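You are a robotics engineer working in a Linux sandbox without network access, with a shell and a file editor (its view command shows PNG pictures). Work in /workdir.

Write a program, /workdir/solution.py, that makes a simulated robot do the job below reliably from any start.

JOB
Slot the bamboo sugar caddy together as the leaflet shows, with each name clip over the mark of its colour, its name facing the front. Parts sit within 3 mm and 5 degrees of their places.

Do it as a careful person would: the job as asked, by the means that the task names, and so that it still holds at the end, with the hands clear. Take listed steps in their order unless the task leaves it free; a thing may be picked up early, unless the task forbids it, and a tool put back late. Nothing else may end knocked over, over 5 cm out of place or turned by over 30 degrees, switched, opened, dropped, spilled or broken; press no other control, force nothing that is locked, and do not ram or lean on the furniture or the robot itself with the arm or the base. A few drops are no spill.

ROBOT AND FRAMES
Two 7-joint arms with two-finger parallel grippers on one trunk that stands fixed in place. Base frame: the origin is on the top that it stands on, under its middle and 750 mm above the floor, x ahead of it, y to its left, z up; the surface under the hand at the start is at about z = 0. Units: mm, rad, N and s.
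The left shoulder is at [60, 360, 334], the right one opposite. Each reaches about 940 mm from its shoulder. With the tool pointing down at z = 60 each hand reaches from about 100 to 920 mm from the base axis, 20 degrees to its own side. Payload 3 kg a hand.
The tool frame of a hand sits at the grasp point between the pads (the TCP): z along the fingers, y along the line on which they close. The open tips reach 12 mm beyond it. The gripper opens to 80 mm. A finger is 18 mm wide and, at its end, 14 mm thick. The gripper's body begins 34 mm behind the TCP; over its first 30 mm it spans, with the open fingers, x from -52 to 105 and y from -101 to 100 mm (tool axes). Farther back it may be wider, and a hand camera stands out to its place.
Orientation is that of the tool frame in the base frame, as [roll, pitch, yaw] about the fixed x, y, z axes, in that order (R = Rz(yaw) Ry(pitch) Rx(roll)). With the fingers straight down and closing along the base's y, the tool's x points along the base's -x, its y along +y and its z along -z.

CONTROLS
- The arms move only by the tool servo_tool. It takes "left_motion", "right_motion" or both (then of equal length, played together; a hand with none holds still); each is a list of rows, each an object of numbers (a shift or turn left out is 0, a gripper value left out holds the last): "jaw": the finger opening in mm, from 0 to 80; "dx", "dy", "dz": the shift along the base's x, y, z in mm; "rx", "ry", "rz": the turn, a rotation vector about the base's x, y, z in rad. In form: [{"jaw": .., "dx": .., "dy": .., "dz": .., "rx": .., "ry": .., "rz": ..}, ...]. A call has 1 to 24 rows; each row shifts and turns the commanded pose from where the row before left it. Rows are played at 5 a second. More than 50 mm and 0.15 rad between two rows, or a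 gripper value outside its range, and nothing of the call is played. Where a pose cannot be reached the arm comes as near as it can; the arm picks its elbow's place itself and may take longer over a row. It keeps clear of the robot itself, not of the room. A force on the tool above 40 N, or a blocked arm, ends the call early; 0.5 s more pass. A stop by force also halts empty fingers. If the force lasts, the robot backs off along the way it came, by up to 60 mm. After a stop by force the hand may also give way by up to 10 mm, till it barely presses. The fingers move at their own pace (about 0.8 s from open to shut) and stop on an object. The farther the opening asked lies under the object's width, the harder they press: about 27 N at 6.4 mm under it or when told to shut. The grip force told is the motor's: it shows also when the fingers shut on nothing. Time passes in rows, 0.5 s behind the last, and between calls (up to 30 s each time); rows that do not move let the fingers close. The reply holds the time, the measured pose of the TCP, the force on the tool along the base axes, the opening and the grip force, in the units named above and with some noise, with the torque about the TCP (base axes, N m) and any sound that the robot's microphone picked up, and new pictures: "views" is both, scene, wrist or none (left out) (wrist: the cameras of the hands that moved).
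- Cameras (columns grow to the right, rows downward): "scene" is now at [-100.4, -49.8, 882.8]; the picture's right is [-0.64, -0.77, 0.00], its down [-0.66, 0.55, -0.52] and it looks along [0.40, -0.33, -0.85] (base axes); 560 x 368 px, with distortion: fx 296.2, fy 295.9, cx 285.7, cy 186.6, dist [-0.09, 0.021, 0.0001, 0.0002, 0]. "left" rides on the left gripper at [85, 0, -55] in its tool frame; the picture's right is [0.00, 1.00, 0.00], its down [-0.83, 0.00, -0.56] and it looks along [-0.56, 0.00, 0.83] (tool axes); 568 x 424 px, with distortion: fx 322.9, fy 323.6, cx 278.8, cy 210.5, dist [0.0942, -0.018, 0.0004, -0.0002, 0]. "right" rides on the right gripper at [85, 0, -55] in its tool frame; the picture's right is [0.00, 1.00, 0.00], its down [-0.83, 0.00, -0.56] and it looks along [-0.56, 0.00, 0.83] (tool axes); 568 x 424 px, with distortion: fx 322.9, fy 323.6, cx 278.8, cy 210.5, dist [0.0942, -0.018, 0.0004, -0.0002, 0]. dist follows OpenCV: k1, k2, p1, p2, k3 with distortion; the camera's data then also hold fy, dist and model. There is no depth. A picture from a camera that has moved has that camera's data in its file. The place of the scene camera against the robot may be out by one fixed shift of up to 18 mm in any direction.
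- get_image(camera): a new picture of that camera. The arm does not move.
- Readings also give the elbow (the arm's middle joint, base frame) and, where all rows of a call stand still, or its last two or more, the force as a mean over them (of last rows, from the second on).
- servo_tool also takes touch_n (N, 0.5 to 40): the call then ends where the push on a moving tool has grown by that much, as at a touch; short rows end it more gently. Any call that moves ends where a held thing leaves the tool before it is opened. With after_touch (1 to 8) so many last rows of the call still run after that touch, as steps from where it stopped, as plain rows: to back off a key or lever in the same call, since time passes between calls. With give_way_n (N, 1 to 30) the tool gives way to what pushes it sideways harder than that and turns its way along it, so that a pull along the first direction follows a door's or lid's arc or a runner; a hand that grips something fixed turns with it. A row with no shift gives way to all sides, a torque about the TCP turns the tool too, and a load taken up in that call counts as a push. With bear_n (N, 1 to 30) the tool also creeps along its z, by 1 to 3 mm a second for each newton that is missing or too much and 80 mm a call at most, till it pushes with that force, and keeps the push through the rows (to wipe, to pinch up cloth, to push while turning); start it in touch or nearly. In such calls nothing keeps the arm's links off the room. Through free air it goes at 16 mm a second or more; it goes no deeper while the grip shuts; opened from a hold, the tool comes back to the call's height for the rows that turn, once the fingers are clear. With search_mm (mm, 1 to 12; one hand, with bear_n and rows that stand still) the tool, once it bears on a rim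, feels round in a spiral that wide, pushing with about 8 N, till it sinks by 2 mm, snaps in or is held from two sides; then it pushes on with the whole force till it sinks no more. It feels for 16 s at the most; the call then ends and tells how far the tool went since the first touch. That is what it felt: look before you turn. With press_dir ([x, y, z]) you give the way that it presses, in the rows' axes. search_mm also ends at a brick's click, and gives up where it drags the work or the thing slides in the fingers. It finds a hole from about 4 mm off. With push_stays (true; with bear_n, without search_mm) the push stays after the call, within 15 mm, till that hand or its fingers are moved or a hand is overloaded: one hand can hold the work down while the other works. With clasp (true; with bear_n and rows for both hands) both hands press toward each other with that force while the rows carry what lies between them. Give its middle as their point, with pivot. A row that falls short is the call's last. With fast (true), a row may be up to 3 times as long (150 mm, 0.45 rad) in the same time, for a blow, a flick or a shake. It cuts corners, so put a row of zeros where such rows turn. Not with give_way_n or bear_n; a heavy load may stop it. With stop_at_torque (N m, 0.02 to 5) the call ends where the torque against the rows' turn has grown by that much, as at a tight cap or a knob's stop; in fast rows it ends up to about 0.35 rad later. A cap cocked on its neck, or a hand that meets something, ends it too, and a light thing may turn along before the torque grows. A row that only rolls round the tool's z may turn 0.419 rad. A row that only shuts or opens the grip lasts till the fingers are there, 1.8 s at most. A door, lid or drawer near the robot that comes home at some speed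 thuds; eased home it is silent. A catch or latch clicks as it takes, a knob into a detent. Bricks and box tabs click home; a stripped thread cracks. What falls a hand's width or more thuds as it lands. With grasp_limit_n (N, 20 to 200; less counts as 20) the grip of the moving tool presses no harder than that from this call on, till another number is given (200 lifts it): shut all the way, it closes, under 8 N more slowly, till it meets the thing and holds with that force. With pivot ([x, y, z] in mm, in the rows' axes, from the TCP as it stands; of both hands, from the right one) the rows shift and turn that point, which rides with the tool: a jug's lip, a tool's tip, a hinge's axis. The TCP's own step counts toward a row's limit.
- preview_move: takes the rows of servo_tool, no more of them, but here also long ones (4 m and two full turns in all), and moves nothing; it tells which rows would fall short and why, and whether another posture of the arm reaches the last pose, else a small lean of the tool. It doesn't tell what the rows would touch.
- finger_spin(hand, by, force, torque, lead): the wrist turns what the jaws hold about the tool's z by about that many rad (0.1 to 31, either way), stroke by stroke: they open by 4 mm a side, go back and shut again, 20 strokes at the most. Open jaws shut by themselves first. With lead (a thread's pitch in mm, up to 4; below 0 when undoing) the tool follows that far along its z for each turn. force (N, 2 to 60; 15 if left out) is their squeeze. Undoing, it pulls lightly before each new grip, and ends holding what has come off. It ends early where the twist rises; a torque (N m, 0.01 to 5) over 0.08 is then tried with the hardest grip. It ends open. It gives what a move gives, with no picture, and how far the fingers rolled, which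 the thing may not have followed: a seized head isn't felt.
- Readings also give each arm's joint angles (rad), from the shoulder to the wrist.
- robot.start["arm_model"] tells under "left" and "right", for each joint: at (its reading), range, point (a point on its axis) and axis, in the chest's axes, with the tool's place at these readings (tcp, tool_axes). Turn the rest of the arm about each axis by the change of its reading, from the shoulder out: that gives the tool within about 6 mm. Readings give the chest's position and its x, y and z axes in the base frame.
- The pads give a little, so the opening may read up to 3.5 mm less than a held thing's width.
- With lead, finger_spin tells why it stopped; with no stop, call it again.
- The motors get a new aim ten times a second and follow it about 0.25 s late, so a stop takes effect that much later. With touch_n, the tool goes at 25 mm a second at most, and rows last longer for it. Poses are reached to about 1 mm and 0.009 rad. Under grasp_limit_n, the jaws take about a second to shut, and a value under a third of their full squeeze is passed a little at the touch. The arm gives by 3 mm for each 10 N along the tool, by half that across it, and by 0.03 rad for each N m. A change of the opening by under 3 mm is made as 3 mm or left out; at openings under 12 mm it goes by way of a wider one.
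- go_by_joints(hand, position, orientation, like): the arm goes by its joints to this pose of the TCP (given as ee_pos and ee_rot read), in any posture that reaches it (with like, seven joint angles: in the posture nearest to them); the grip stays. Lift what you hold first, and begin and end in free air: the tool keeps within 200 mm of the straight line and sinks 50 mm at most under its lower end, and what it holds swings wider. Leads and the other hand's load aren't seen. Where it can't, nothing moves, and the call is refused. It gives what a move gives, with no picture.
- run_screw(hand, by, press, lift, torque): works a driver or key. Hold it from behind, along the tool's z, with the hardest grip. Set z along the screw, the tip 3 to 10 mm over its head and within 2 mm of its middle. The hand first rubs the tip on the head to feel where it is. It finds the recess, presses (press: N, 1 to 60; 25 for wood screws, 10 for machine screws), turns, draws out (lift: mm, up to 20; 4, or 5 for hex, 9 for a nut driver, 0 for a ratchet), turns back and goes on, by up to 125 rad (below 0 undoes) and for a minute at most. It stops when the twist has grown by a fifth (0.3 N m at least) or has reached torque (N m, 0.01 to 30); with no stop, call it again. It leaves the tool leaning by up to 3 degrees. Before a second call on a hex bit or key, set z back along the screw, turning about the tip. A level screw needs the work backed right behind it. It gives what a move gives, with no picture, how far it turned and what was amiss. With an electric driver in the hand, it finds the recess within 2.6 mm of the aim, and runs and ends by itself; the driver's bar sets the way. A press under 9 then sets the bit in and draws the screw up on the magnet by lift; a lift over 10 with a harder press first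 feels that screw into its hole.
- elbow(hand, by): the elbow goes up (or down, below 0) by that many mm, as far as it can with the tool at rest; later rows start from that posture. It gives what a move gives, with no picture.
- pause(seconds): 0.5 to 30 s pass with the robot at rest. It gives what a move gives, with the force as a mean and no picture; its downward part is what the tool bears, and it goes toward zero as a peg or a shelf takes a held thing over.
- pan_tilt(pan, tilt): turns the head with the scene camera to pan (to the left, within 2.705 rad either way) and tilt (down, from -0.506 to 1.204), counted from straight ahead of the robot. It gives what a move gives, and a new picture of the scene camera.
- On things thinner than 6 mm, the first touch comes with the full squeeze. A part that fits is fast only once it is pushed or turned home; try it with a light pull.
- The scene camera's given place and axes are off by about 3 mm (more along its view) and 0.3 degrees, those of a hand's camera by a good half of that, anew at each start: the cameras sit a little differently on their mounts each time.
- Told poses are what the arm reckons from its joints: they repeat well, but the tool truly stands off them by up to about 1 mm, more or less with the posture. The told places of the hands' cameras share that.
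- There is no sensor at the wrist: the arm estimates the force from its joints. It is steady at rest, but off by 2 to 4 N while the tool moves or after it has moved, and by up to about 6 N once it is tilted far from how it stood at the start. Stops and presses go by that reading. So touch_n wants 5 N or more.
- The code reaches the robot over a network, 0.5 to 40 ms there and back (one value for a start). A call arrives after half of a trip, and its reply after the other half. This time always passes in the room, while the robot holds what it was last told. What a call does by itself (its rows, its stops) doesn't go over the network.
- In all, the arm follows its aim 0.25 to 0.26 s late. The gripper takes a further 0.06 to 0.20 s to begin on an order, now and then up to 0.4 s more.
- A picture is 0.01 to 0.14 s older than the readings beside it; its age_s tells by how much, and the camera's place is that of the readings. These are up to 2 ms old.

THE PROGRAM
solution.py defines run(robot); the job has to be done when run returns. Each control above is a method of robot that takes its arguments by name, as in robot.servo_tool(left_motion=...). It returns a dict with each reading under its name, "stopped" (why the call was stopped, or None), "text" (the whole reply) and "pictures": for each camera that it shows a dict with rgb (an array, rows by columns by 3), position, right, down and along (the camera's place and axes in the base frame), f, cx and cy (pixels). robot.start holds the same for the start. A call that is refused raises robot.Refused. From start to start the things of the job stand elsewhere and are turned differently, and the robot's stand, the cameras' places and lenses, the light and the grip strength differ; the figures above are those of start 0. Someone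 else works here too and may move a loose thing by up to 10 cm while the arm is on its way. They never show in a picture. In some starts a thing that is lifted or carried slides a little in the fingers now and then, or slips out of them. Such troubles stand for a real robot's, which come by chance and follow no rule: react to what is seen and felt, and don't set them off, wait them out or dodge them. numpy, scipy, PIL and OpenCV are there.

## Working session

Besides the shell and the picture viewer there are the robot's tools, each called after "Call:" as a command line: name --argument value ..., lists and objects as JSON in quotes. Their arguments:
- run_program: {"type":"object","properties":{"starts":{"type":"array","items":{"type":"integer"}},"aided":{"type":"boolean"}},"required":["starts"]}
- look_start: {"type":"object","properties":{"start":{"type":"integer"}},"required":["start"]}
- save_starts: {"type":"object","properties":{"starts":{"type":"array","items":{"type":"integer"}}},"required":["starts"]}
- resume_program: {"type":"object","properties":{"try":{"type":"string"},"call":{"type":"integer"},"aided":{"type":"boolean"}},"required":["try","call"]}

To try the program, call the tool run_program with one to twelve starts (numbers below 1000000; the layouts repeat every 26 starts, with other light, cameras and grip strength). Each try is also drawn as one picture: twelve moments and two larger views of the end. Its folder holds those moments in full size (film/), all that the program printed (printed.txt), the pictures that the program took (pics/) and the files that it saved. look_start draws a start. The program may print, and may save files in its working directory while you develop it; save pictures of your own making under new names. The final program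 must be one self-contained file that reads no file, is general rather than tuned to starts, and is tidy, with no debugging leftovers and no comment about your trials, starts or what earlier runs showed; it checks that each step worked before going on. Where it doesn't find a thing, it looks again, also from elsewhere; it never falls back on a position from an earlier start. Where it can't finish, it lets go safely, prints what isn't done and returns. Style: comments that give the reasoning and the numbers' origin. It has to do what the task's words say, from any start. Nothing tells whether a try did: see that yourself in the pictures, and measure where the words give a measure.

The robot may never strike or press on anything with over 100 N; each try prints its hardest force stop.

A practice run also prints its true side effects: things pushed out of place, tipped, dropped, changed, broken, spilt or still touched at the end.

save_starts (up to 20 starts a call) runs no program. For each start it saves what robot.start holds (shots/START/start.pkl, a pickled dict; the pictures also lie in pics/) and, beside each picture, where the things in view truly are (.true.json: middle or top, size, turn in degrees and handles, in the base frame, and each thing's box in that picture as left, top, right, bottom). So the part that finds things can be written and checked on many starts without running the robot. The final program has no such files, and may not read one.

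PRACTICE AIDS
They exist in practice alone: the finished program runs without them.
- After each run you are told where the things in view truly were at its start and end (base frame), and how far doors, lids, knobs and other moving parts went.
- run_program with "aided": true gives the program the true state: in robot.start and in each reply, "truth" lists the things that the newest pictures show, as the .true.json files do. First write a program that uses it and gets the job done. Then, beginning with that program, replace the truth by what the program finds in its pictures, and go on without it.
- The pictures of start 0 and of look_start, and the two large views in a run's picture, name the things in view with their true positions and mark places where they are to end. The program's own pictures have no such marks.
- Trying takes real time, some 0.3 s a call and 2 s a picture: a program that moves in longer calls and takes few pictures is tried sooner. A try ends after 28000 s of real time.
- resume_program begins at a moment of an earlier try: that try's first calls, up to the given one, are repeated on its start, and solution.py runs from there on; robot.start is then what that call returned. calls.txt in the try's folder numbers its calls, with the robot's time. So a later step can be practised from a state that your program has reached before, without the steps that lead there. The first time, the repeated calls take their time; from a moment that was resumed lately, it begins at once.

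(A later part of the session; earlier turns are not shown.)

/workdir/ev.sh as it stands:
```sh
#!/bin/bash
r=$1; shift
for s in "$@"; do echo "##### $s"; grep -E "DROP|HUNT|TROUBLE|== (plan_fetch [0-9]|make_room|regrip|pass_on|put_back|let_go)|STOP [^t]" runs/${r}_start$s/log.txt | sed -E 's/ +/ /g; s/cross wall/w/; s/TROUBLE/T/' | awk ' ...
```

Call:
run_program --starts '[26,27,28,29,30,31,32,33,34,35]' --aided true

```text
start 26: the program ran to its end; ended at 479 s after 219 calls; force stops 0; side effects: none; picture: runs/030_start26/film.png
truly, at the start (base frame, mm): caddy base middle [276.0, -513.0, 84.0], turned 88.0 degrees; stepped fin middle [278.0, -784.0, 71.0], turned 178.0 degrees; stepped fin middle [280.0, -719.0, 71.0], turned 178.0 degrees; low cross wall middle [430.0, -228.0, 38.0], turned 88.0 degrees; middle cross wall middle [280.0, -223.0, 51.0], turned 88.0 degrees; high cross wall middle [200.0, -221.0, 63.0], turned 88.0 degrees; header sign middle [360.0, -226.0, 40.0], turned 88.0 degrees; name clip middle [442.0, -503.0, 39.0], turned 88.0 degrees; name clip middle [437.0, -643.0, 39.0], turned 88.0 degrees; name clip middle [444.0, -433.0, 39.0], turned 88.0 degrees; name clip middle [440.0, -573.0, 39.0], turned 88.0 degrees; clip rail middle [441.0, -538.0, 28.0], turned 88.0 degrees; long grey board middle [306.0, -514.0, 4.0], turned 88.0 degrees; wall holder middle [315.0, -224.0, 17.0], turned 88.0 degrees
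truly, at the end (base frame, mm): caddy base middle [276.0, -513.0, 84.0], turned 88.0 degrees; stepped fin middle [276.0, -848.0, 71.0], turned 178.0 degrees; stepped fin middle [275.0, -522.0, 27.0], turned 170.0 degrees; stepped fin middle [278.0, -459.0, 69.0], turned 178.0 degrees; low cross wall middle [430.0, -228.0, 38.0], turned 88.0 degrees; middle cross wall middle [280.0, -223.0, 51.0], turned 88.0 degrees; high cross wall middle [200.0, -221.0, 63.0], turned 88.0 degrees; header sign middle [360.0, -226.0, 40.0], turned 88.0 degrees; name clip middle [442.0, -503.0, 39.0], turned 88.0 degrees; name clip middle [437.0, -643.0, 39.0], turned 88.0 degrees; name clip middle [444.0, -433.0, 39.0], turned 88.0 degrees; name clip middle [440.0, -573.0, 39.0], turned 88.0 degrees; long grey board middle [306.0, -514.0, 4.0], turned 88.0 degrees; clip rail middle [441.0, -538.0, 28.0], turned 88.0 degrees; wall holder middle [315.0, -224.0, 17.0], turned 88.0 degrees
The job is broken off: the hand cannot get at the fin 2 where it has fallen
Not in place: fin 2, fin 3, high cross wall, middle cross wall, low cross wall, header sign, name clip, name clip, name clip, name clip.
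calls 219 t 478.6 cpu 158

start 27: the program ran to its end; ended at 270 s after 121 calls; force stops 0; side effects: none; picture: runs/030_start27/film.png
truly, at the start (base frame, mm): caddy base middle [325.0, -464.0, 84.0], turned 91.0 degrees; stepped fin middle [343.0, -799.0, 71.0], turned -179.0 degrees; stepped fin middle [341.0, -734.0, 71.0], turned -179.0 degrees; stepped fin middle [340.0, -669.0, 71.0], turned -179.0 degrees; low cross wall middle [463.0, -171.0, 38.0], turned 91.0 degrees; middle cross wall middle [313.0, -174.0, 51.0], turned 91.0 degrees; high cross wall middle [233.0, -176.0, 63.0], turned 91.0 degrees; header sign middle [393.0, -173.0, 40.0], turned 91.0 degrees; name clip middle [489.0, -445.0, 39.0], turned 91.0 degrees; name clip middle [493.0, -585.0, 39.0], turned 91.0 degrees; name clip middle [488.0, -375.0, 39.0], turned 91.0 degrees; name clip middle [491.0, -515.0, 39.0], turned 91.0 degrees; leaflet middle [-7.0, -700.0, 133.0], turned 79.0 degrees; fin holder middle [341.0, -734.0, 17.0], turned 91.0 degrees; wall holder middle [348.0, -174.0, 17.0], turned 91.0 degrees
truly, at the end (base frame, mm): caddy base middle [325.0, -464.0, 84.0], turned 91.0 degrees; stepped fin middle [343.0, -799.0, 71.0], turned -179.0 degrees; stepped fin middle [327.0, -520.0, 27.0], turned -177.0 degrees; stepped fin middle [324.0, -406.0, 69.0], turned -179.0 degrees; low cross wall middle [463.0, -171.0, 38.0], turned 91.0 degrees; middle cross wall middle [313.0, -174.0, 51.0], turned 91.0 degrees; high cross wall middle [233.0, -176.0, 63.0], turned 91.0 degrees; header sign middle [393.0, -173.0, 40.0], turned 91.0 degrees; name clip middle [489.0, -445.0, 39.0], turned 91.0 degrees; name clip middle [493.0, -585.0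, 39.0], turned 91.0 degrees; name clip middle [488.0, -375.0, 39.0], turned 91.0 degrees; name clip middle [491.0, -515.0, 39.0], turned 91.0 degrees; long grey board middle [355.0, -464.0, 4.0], turned 91.0 degrees; clip rail middle [490.0, -480.0, 28.0], turned 91.0 degrees; wall holder middle [348.0, -174.0, 17.0], turned 91.0 degrees
The job is broken off: the hand cannot get at the fin 2 where it has fallen
Not in place: fin 2, fin 3, high cross wall, middle cross wall, low cross wall, header sign, name clip, name clip, name clip, name clip.
calls 121 t 269.6 cpu 99

start 28: the program ran to its end; ended at 349 s after 199 calls; force stops 0; side effects: none; picture: runs/030_start28/film.png
truly, at the start (base frame, mm): caddy base middle [361.0, -514.0, 84.0], turned 91.0 degrees; stepped fin middle [374.0, -849.0, 71.0], turned -179.0 degrees; stepped fin middle [373.0, -784.0, 71.0], turned -179.0 degrees; stepped fin middle [373.0, -719.0, 71.0], turned -179.0 degrees; low cross wall middle [503.0, -223.0, 38.0], turned 91.0 degrees; middle cross wall middle [353.0, -225.0, 51.0], turned 91.0 degrees; high cross wall middle [273.0, -225.0, 63.0], turned 91.0 degrees; header sign middle [433.0, -224.0, 40.0], turned 91.0 degrees; name clip middle [526.0, -498.0, 39.0], turned 91.0 degrees; name clip middle [527.0, -638.0, 39.0], turned 91.0 degrees; name clip middle [525.0, -428.0, 39.0], turned 91.0 degrees; name clip middle [526.0, -568.0, 39.0], turned 91.0 degrees; long grey board middle [391.0, -514.0, 4.0], turned 91.0 degrees; clip rail middle [526.0, -533.0, 28.0], turned 91.0 degrees; wall holder middle [388.0, -224.0, 17.0], turned 91.0 degrees; fin holder middle [373.0, -784.0, 17.0], turned 91.0 degrees
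truly, at the end (base frame, mm): caddy base middle [361.0, -514.0, 84.0], turned 91.0 degrees; stepped fin middle [362.0, -573.0, 69.0], turned -179.0 degrees; stepped fin middle [361.0, -515.0, 69.0], turned -179.0 degrees; stepped fin middle [360.0, -457.0, 69.0], turned -179.0 degrees; low cross wall middle [503.0, -223.0, 38.0], turned 91.0 degrees; middle cross wall middle [355.0, -225.0, 51.0], turned 91.0 degrees; high cross wall middle [311.0, -251.0, 54.0], turned 90.0 degrees; header sign middle [433.0, -224.0, 40.0], turned 91.0 degrees; name clip middle [526.0, -498.0, 39.0], turned 91.0 degrees; name clip middle [527.0, -638.0, 39.0], turned 91.0 degrees; name clip middle [525.0, -428.0, 39.0], turned 91.0 degrees; name clip middle [526.0, -568.0, 39.0], turned 91.0 degrees; wall holder middle [388.0, -224.0, 17.0], turned 91.0 degrees
The job is broken off: the hand cannot get at the high cross wall where it has fallen
Not in place: high cross wall, middle cross wall, low cross wall, header sign, name clip, name clip, name clip, name clip.
calls 199 t 348.6 cpu 100

start 29: the program ran to its end; ended at 538 s after 306 calls; force stops 0; side effects: none; picture: runs/030_start29/film.png
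truly, at the start (base frame, mm): caddy base middle [314.0, -422.0, 84.0], turned 88.0 degrees; stepped fin middle [312.0, -758.0, 71.0], turned 178.0 degrees; stepped fin middle [315.0, -693.0, 71.0], turned 178.0 degrees; stepped fin middle [317.0, -628.0, 71.0], turned 178.0 degrees; low cross wall middle [469.0, -138.0, 38.0], turned 88.0 degrees; middle cross wall middle [319.0, -132.0, 51.0], turned 88.0 degrees; high cross wall middle [239.0, -130.0, 63.0], turned 88.0 degrees; header sign middle [399.0, -135.0, 40.0], turned 88.0 degrees; name clip middle [479.0, -413.0, 39.0], turned 88.0 degrees; name clip middle [474.0, -553.0, 39.0], turned 88.0 degrees; name clip middle [482.0, -343.0, 39.0], turned 88.0 degrees; name clip middle [477.0, -483.0, 39.0], turned 88.0 degrees; clip rail middle [478.0, -448.0, 28.0], turned 88.0 degrees; long grey board middle [344.0, -423.0, 4.0], turned 88.0 degrees; wall holder middle [354.0, -134.0, 17.0], turned 88.0 degrees; fin holder middle [315.0, -693.0, 17.0], turned 88.0 degrees
truly, at the end (base frame, mm): caddy base middle [314.0, -422.0, 84.0], turned 88.0 degrees; stepped fin middle [312.0, -480.0, 69.0], turned 178.0 degrees; stepped fin middle [314.0, -422.0, 69.0], turned 178.0 degrees; stepped fin middle [316.0, -364.0, 69.0], turned 178.0 degrees; low cross wall middle [396.0, -425.0, 49.0], turned 88.0 degrees; middle cross wall middle [314.0, -422.0, 62.0], turned -92.0 degrees; high cross wall middle [232.0, -419.0, 74.0], turned -92.0 degrees; header sign middle [232.0, -420.0, 152.0], turned -92.0 degrees; name clip middle [479.0, -413.0, 39.0], turned 88.0 degrees; name clip middle [474.0, -553.0, 39.0], turned 88.0 degrees; name clip middle [482.0, -343.0, 39.0], turned 88.0 degrees; name clip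 middle [477.0, -483.0, 39.0], turned 88.0 degrees; long grey board middle [344.0, -423.0, 4.0], turned 88.0 degrees; fin holder middle [315.0, -692.0, 17.0], turned 88.0 degrees; clip rail middle [478.0, -448.0, 28.0], turned 88.0 degrees; leaflet middle [-34.0, -710.0, 133.0], turned 92.0 degrees
The job is broken off: test over
Not in place: name clip, name clip, name clip, name clip.
calls 306 t 538.3 cpu 136

start 30: the program ran to its end; ended at 502 s after 310 calls; force stops 0; side effects: none; picture: runs/030_start30/film.png
truly, at the start (base frame, mm): caddy base middle [380.0, -456.0, 84.0], turned 90.0 degrees; stepped fin middle [388.0, -791.0, 71.0], turned 180.0 degrees; stepped fin middle [388.0, -726.0, 71.0], turned 180.0 degrees; stepped fin middle [389.0, -661.0, 71.0], turned 180.0 degrees; low cross wall middle [527.0, -167.0, 38.0], turned 90.0 degrees; middle cross wall middle [377.0, -166.0, 51.0], turned 90.0 degrees; high cross wall middle [297.0, -165.0, 63.0], turned 90.0 degrees; header sign middle [457.0, -167.0, 40.0], turned 90.0 degrees; name clip middle [545.0, -442.0, 39.0], turned 90.0 degrees; name clip middle [544.0, -582.0, 39.0], turned 90.0 degrees; name clip middle [546.0, -372.0, 39.0], turned 90.0 degrees; name clip middle [545.0, -512.0, 39.0], turned 90.0 degrees; long grey board middle [410.0, -456.0, 4.0], turned 90.0 degrees; clip rail middle [545.0, -477.0, 28.0], turned 90.0 degrees; fin holder middle [388.0, -726.0, 17.0], turned 90.0 degrees; wall holder middle [412.0, -166.0, 17.0], turned 90.0 degrees
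truly, at the end (base frame, mm): caddy base middle [380.0, -456.0, 84.0], turned 90.0 degrees; stepped fin middle [380.0, -514.0, 69.0], turned 179.0 degrees; stepped fin middle [380.0, -456.0, 69.0], turned 180.0 degrees; stepped fin middle [381.0, -398.0, 69.0], turned 180.0 degrees; low cross wall middle [502.0, -194.0, 29.0], turned 88.0 degrees; middle cross wall middle [380.0, -456.0, 62.0], turned -91.0 degrees; high cross wall middle [299.0, -455.0, 74.0], turned -91.0 degrees; header sign middle [298.0, -166.0, 53.0], turned 89.0 degrees; name clip middle [545.0, -442.0, 39.0], turned 90.0 degrees; name clip middle [544.0, -582.0, 39.0], turned 90.0 degrees; name clip middle [546.0, -372.0, 39.0], turned 90.0 degrees; name clip middle [545.0, -512.0, 39.0], turned 90.0 degrees; wall holder middle [412.0, -166.0, 17.0], turned 90.0 degrees; long grey board middle [410.0, -456.0, 4.0], turned 90.0 degrees
The job is broken off: it does not go back into its holder
Not in place: low cross wall, header sign, name clip, name clip, name clip, name clip.
calls 310 t 502.0 cpu 97

start 31: the program ran to its end; ended at 135 s after 57 calls; force stops 0; side effects: none; picture: runs/030_start31/film.png
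truly, at the start (base frame, mm): caddy base middle [368.0, -471.0, 84.0], turned 87.0 degrees; stepped fin middle [363.0, -806.0, 71.0], turned 177.0 degrees; stepped fin middle [366.0, -741.0, 71.0], turned 177.0 degrees; stepped fin middle [369.0, -676.0, 71.0], turned 177.0 degrees; low cross wall middle [527.0, -188.0, 38.0], turned 87.0 degrees; middle cross wall middle [377.0, -181.0, 51.0], turned 87.0 degrees; high cross wall middle [297.0, -177.0, 63.0], turned 87.0 degrees; header sign middle [457.0, -185.0, 40.0], turned 87.0 degrees; name clip middle [534.0, -464.0, 39.0], turned 87.0 degrees; name clip middle [527.0, -603.0, 39.0], turned 87.0 degrees; name clip middle [537.0, -394.0, 39.0], turned 87.0 degrees; name clip middle [531.0, -534.0, 39.0], turned 87.0 degrees; long grey board middle [398.0, -472.0, 4.0], turned 87.0 degrees; wall holder middle [412.0, -183.0, 17.0], turned 87.0 degrees; clip rail middle [532.0, -499.0, 28.0], turned 87.0 degrees; fin holder middle [366.0, -741.0, 17.0], turned 87.0 degrees
truly, at the end (base frame, mm): caddy base middle [368.0, -471.0, 84.0], turned 87.0 degrees; stepped fin middle [363.0, -806.0, 71.0], turned 177.0 degrees; stepped fin middle [366.0, -741.0, 71.0], turned 177.0 degrees; stepped fin middle [389.0, -406.0, 27.0], turned -177.0 degrees; low cross wall middle [527.0, -188.0, 38.0], turned 87.0 degrees; middle cross wall middle [377.0, -181.0, 51.0], turned 87.0 degrees; high cross wall middle [297.0, -177.0, 63.0], turned 87.0 degrees; header sign middle [457.0, -185.0, 40.0], turned 87.0 degrees; name clip middle [534.0, -464.0, 39.0], turned 87.0 degrees; name clip middle [527.0, -603.0, 39.0], turned 87.0 degrees; name clip middle [537.0, -394.0, 39.0], turned 87.0 degrees; name clip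 middle [531.0, -534.0, 39.0], turned 87.0 degrees; long grey board middle [398.0, -472.0, 4.0], turned 87.0 degrees; wall holder middle [412.0, -183.0, 17.0], turned 87.0 degrees; clip rail middle [532.0, -499.0, 28.0], turned 87.0 degrees
The job is broken off: the hand cannot get at the fin 1 where it has fallen
Not in place: fin 1, fin 2, fin 3, high cross wall, middle cross wall, low cross wall, header sign, name clip, name clip, name clip, name clip.
calls 57 t 134.6 cpu 57

start 32: the program ran to its end; ended at 151 s after 66 calls; force stops 0; side effects: none; picture: runs/030_start32/film.png
truly, at the start (base frame, mm): caddy base middle [338.0, -480.0, 84.0], turned 90.0 degrees; stepped fin middle [349.0, -815.0, 71.0], turned -180.0 degrees; stepped fin middle [349.0, -750.0, 71.0], turned -180.0 degrees; stepped fin middle [349.0, -685.0, 71.0], turned -180.0 degrees; low cross wall middle [481.0, -190.0, 38.0], turned 90.0 degrees; middle cross wall middle [331.0, -190.0, 51.0], turned 90.0 degrees; high cross wall middle [251.0, -191.0, 63.0], turned 90.0 degrees; header sign middle [411.0, -190.0, 40.0], turned 90.0 degrees; name clip middle [503.0, -464.0, 39.0], turned 90.0 degrees; name clip middle [503.0, -604.0, 39.0], turned 90.0 degrees; name clip middle [502.0, -394.0, 39.0], turned 90.0 degrees; name clip middle [503.0, -534.0, 39.0], turned 90.0 degrees; clip rail middle [503.0, -499.0, 28.0], turned 90.0 degrees; long grey board middle [368.0, -480.0, 4.0], turned 90.0 degrees; wall holder middle [366.0, -190.0, 17.0], turned 90.0 degrees; fin holder middle [349.0, -750.0, 17.0], turned 90.0 degrees
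truly, at the end (base frame, mm): caddy base middle [338.0, -480.0, 84.0], turned 90.0 degrees; stepped fin middle [349.0, -815.0, 71.0], turned -180.0 degrees; stepped fin middle [349.0, -750.0, 71.0], turned -180.0 degrees; stepped fin middle [338.0, -394.0, 69.0], turned -178.0 degrees; low cross wall middle [481.0, -190.0, 38.0], turned 90.0 degrees; middle cross wall middle [331.0, -190.0, 51.0], turned 90.0 degrees; high cross wall middle [251.0, -191.0, 63.0], turned 90.0 degrees; header sign middle [411.0, -190.0, 40.0], turned 90.0 degrees; name clip middle [503.0, -464.0, 39.0], turned 90.0 degrees; name clip middle [503.0, -604.0, 39.0], turned 90.0 degrees; name clip middle [502.0, -394.0, 39.0], turned 90.0 degrees; name clip middle [503.0, -534.0, 39.0], turned 90.0 degrees; wall holder middle [366.0, -190.0, 17.0], turned 90.0 degrees; long grey board middle [368.0, -480.0, 4.0], turned 90.0 degrees; clip rail middle [503.0, -499.0, 28.0], turned 90.0 degrees
The job is broken off: the hand cannot get at the fin 1 where it has fallen
Not in place: fin 1, fin 2, fin 3, high cross wall, middle cross wall, low cross wall, header sign, name clip, name clip, name clip, name clip.
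calls 66 t 150.7 cpu 64

start 33: the program ran to its end; ended at 574 s after 330 calls; force stops 0; side effects: none; picture: runs/030_start33/film.png
truly, at the start (base frame, mm): caddy base middle [338.0, -501.0, 84.0], turned 92.0 degrees; stepped fin middle [361.0, -836.0, 71.0], turned -178.0 degrees; stepped fin middle [358.0, -771.0, 71.0], turned -178.0 degrees; stepped fin middle [356.0, -706.0, 71.0], turned -178.0 degrees; low cross wall middle [473.0, -206.0, 38.0], turned 92.0 degrees; middle cross wall middle [323.0, -212.0, 51.0], turned 92.0 degrees; high cross wall middle [243.0, -215.0, 63.0], turned 92.0 degrees; header sign middle [403.0, -209.0, 40.0], turned 92.0 degrees; name clip middle [503.0, -480.0, 39.0], turned 92.0 degrees; name clip middle [508.0, -620.0, 39.0], turned 92.0 degrees; name clip middle [500.0, -410.0, 39.0], turned 92.0 degrees; name clip middle [505.0, -550.0, 39.0], turned 92.0 degrees; long grey board middle [368.0, -500.0, 4.0], turned 92.0 degrees; clip rail middle [504.0, -515.0, 28.0], turned 92.0 degrees; fin holder middle [358.0, -771.0, 17.0], turned 92.0 degrees; wall holder middle [358.0, -210.0, 17.0], turned 92.0 degrees
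truly, at the end (base frame, mm): caddy base middle [338.0, -501.0, 84.0], turned 92.0 degrees; stepped fin middle [340.0, -559.0, 69.0], turned -178.0 degrees; stepped fin middle [339.0, -501.0, 69.0], turned -178.0 degrees; stepped fin middle [336.0, -443.0, 69.0], turned -178.0 degrees; low cross wall middle [473.0, -485.0, 16.0], turned 93.0 degrees; middle cross wall middle [338.0, -501.0, 62.0], turned 92.0 degrees; high cross wall middle [257.0, -504.0, 74.0], turned -88.0 degrees; header sign middle [242.0, -196.0, 47.0], turned 92.0 degrees; name clip middle [503.0, -480.0, 39.0], turned 92.0 degrees; name clip middle [508.0, -620.0, 39.0], turned 92.0 degrees; name clip middle [501.0, -410.0, 39.0], turned 92.0 degrees; name clip middle [506.0, -550.0, 39.0], turned 92.0 degrees; wall holder middle [358.0, -210.0, 17.0], turned 92.0 degrees; long grey board middle [368.0, -500.0, 4.0], turned 92.0 degrees
The job is broken off: it has slipped from the fingers
Not in place: low cross wall, header sign, name clip, name clip, name clip, name clip.
calls 330 t 573.6 cpu 117

start 34: the program ran to its end; ended at 504 s after 312 calls; force stops 0; side effects: none; picture: runs/030_start34/film.png
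truly, at the start (base frame, mm): caddy base middle [362.0, -487.0, 84.0], turned 89.0 degrees; stepped fin middle [366.0, -823.0, 71.0], turned 179.0 degrees; stepped fin middle [367.0, -758.0, 71.0], turned 179.0 degrees; stepped fin middle [368.0, -693.0, 71.0], turned 179.0 degrees; low cross wall middle [512.0, -200.0, 38.0], turned 89.0 degrees; middle cross wall middle [362.0, -197.0, 51.0], turned 89.0 degrees; high cross wall middle [282.0, -196.0, 63.0], turned 89.0 degrees; header sign middle [442.0, -199.0, 40.0], turned 89.0 degrees; name clip middle [527.0, -475.0, 39.0], turned 89.0 degrees; name clip middle [525.0, -615.0, 39.0], turned 89.0 degrees; name clip middle [528.0, -405.0, 39.0], turned 89.0 degrees; name clip middle [526.0, -545.0, 39.0], turned 89.0 degrees; long grey board middle [392.0, -488.0, 4.0], turned 89.0 degrees; clip rail middle [526.0, -510.0, 28.0], turned 89.0 degrees; fin holder middle [367.0, -758.0, 17.0], turned 89.0 degrees; wall holder middle [397.0, -198.0, 17.0], turned 89.0 degrees
truly, at the end (base frame, mm): caddy base middle [362.0, -488.0, 84.0], turned 89.0 degrees; stepped fin middle [360.0, -546.0, 69.0], turned 179.0 degrees; stepped fin middle [361.0, -487.0, 69.0], turned 179.0 degrees; stepped fin middle [362.0, -430.0, 69.0], turned 179.0 degrees; low cross wall middle [443.0, -488.0, 49.0], turned 89.0 degrees; middle cross wall middle [362.0, -487.0, 62.0], turned -91.0 degrees; high cross wall middle [279.0, -487.0, 74.0], turned -91.0 degrees; header sign middle [279.0, -487.0, 152.0], turned -91.0 degrees; name clip middle [527.0, -475.0, 39.0], turned 89.0 degrees; name clip middle [525.0, -615.0, 39.0], turned 89.0 degrees; name clip middle [528.0, -405.0, 39.0], turned 89.0 degrees; name clip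 middle [526.0, -545.0, 39.0], turned 89.0 degrees; long grey board middle [392.0, -488.0, 4.0], turned 89.0 degrees; clip rail middle [526.0, -510.0, 28.0], turned 89.0 degrees; leaflet middle [39.0, -703.0, 133.0], turned 105.0 degrees; wall holder middle [396.0, -198.0, 17.0], turned 89.0 degrees
The job is broken off: test over
Not in place: name clip, name clip, name clip, name clip.
calls 312 t 504.3 cpu 101

start 35: the program ran to its end; ended at 231 s after 129 calls; force stops 0; side effects: none; picture: runs/030_start35/film.png
truly, at the start (base frame, mm): caddy base middle [331.0, -476.0, 84.0], turned 90.0 degrees; stepped fin middle [340.0, -746.0, 71.0], turned 180.0 degrees; stepped fin middle [340.0, -681.0, 71.0], turned 180.0 degrees; low cross wall middle [477.0, -187.0, 38.0], turned 90.0 degrees; middle cross wall middle [327.0, -186.0, 51.0], turned 90.0 degrees; high cross wall middle [247.0, -186.0, 63.0], turned 90.0 degrees; header sign middle [407.0, -187.0, 40.0], turned 90.0 degrees; name clip middle [496.0, -462.0, 39.0], turned 90.0 degrees; name clip middle [496.0, -602.0, 39.0], turned 90.0 degrees; name clip middle [496.0, -392.0, 39.0], turned 90.0 degrees; name clip middle [496.0, -532.0, 39.0], turned 90.0 degrees; clip rail middle [496.0, -497.0, 28.0], turned 90.0 degrees; long grey board middle [361.0, -476.0, 4.0], turned 90.0 degrees; fin holder middle [340.0, -746.0, 17.0], turned 90.0 degrees; wall holder middle [362.0, -186.0, 17.0], turned 90.0 degrees
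truly, at the end (base frame, mm): caddy base middle [331.0, -476.0, 84.0], turned 90.0 degrees; stepped fin middle [331.0, -504.0, 68.0], turned -180.0 degrees; stepped fin middle [331.0, -472.0, 69.0], turned 180.0 degrees; stepped fin middle [331.0, -418.0, 69.0], turned 180.0 degrees; low cross wall middle [477.0, -187.0, 38.0], turned 90.0 degrees; middle cross wall middle [327.0, -186.0, 51.0], turned 90.0 degrees; high cross wall middle [247.0, -186.0, 63.0], turned 90.0 degrees; header sign middle [407.0, -187.0, 40.0], turned 90.0 degrees; name clip middle [496.0, -462.0, 39.0], turned 90.0 degrees; name clip middle [496.0, -602.0, 39.0], turned 90.0 degrees; name clip middle [496.0, -392.0, 39.0], turned 90.0 degrees; name clip middle [496.0, -532.0, 39.0], turned 90.0 degrees; long grey board middle [361.0, -476.0, 4.0], turned 90.0 degrees; clip rail middle [496.0, -497.0, 28.0], turned 90.0 degrees; wall holder middle [362.0, -186.0, 17.0], turned 90.0 degrees; fin holder middle [340.0, -746.0, 17.0], turned 90.0 degrees
The job is broken off: the hand cannot get at the fin 3 where it has fallen
Not in place: fin 3, high cross wall, middle cross wall, low cross wall, header sign, name clip, name clip, name clip, name clip.
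calls 129 t 230.9 cpu 70
```

```bash
cd /workdir; N=24 ./ev.sh 030 26 27 28 29 30 31 32 33 34 35 | grep -v "T it has slipped"
```

```text
##### 26
DROP fin 1 f 0.20 call 30
 HUNT fin 1 0.40 [485.9 -468.3 53.2] tilt 30 T [-199.2 151.5 108.6] tilt 0/2.6 13s
 HUNT fin 1 0.72 [306.3 -673.5 63.4] tilt 0 T [0.7 -0.5 0.6] tilt 0/-0.1 16s
== plan_fetch 5.0 0 [0. 0. 67.] [0. 0. -1.] 0s
== put_back
DROP fin 2 f 0.82 call 128
 HUNT fin 2 0.67 [287.8 -513.6 25.9] tilt 90 T [1.2 -1.1 -0.4] tilt 90/-0.0 13s
== plan_fetch 50 19 [83.5 -13. 25. ] [-0.5 0.9 0. ] 1s
 STOP stopped in row 7 (right hand): the held thing left the tool; the commanded pose is now the measured one 
 T the hand was stopped on its way up
== regrip
== pass_on
 HUNT fin 2 0.33 [316.9 -53.1 85. ] tilt 80 T [-153.3 -378. 12.2] tilt 4/68.1 12s
 HUNT fin 2 0.35 [131.5 -731.7 88. ] tilt 98 T [32.9 140.6 -117.6] tilt 0/62.3 16s
 HUNT fin 2 0.68 [274. -521.2 26.4] tilt 89 T [1.2 0.6 0.6] tilt 90/0.2 12s
== make_room
== let_go
##### 27
DROP fin 2 over seat 0.06 call 68
 HUNT fin 2 0.63 [326.9 -519.9 26.4] tilt 90 T [0.1 0.6 0.1] tilt 90/-0.1 14s
 HUNT fin 2 0.32 [520.9 -618.3 79.7] tilt 99 T [73. -193.3 85.7] tilt 90/57.1 16s
 HUNT fin 2 0.62 [326.9 -520. 26.3] tilt 90 T [0.1 0.7 0. ] tilt 90/0.0 18s
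== make_room
== let_go
##### 28
DROP fin 3 f 0.18 call 94
 HUNT fin 3 0.75 [381.5 -826. 81.4] tilt 0 T [-0.5 1. 0.6] tilt 0/0.0 16s
== plan_fetch 5.0 0 [0. 0. 67.] [0. 0. -1.] 0s
DROP high w f 0.13 call 171
 HUNT high w 0.82 [312.5 -251.8 54.4] tilt 56 T [-0.8 -0.5 -1.5] tilt 56/1.2 18s
== make_room
== let_go
##### 29
DROP middle w f 0.08 call 159
 HUNT middle w 0.64 [319.8 -140.3 63.5] tilt 0 T [0.8 -0.7 0.5] tilt 0/-0.0 10s
 HUNT middle w 0.62 [319.6 -140.4 63.5] tilt 0 T [-0.7 0.5 0.5] tilt 0/0.0 14s
 HUNT middle w 0.60 [322.6 -142. 65.2] tilt 4 T [-0.6 -3.6 -1.5] tilt 0/-1.1 18s
== plan_fetch 5.0 1 [0. 0. 67.] [0.3 0. -1. ] 2s
== let_go
##### 30
DROP low w f 0.13 call 192
 HUNT low w 0.79 [502.9 -193.6 28.2] tilt 90 T [-0.5 -0.8 0.9] tilt 90/-0.0 17s
== make_room
== put_back
 T it does not go back into its holder
== put_back
 T it does not go back into its holder
== put_back
 T it does not go back into its holder
== put_back
 T it does not go back into its holder
== put_back
 T it does not go back into its holder
== put_back
 T it does not go back into its holder
== put_back
 T it does not go back into its holder
== let_go
== put_back
 T it does not go back into its holder
== put_back
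 T it does not go back into its holder
== put_back
##### 31
DROP fin 1 f 0.78 call 30
 HUNT fin 1 0.67 [388.8 -406.9 26.4] tilt 90 T [0.2 -0.6 0.9] tilt 90/0.2 14s
== make_room
== let_go
##### 32
DROP fin 1 over seat 0.45 call 36
 HUNT fin 1 0.74 [338.6 -394.3 69. ] tilt 33 T [-0.6 0.2 0.2] tilt 33/-1.1 18s
== make_room
== let_go
##### 33
DROP middle w over seat 0.02 call 167
 HUNT middle w 0.75 [341.4 -501.9 98.1] tilt 11 T [0.1 -0.4 -0.2] tilt 11/-1.0 16s
== plan_fetch 5.0 0 [0. 0. 67.] [0. 0. -1.] 1s
DROP low w over seat 0.36 call 242
 HUNT low w 0.86 [473.6 -485.1 16.5] tilt 102 T [-0.1 -0.4 0.7] tilt 102/0.0 15s
== make_room
== put_back
 T it does not go back into its holder
== put_back
 T it does not go back into its holder
== put_back
 T it does not go back into its holder
== put_back
 T it does not go back into its holder
== put_back
 T it does not go back into its holder
== put_back
 T it does not go back into its holder
 STOP stopped in row 8 (right hand): the held thing left the tool; the commanded pose is now the measured one 
== let_go
##### 34
DROP header sign f 0.19 call 226
 HUNT header sign 0.66 [426.3 -240.1 54.6] tilt 0 T [1.5 2. -1.6] tilt 0/-0.2 16s
== plan_fetch 5.0 0 [0. 0. 44.] [0. 0. -1.] 1s
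== put_back
 T it does not go back into its holder
== put_back
== let_go
##### 35
DROP fin 3 over seat 0.03 call 100
 HUNT fin 3 0.73 [330.6 -504.5 67.1] tilt 35 T [0.4 -0.1 1. ] tilt 35/-0.7 15s
== make_room
== let_go
```

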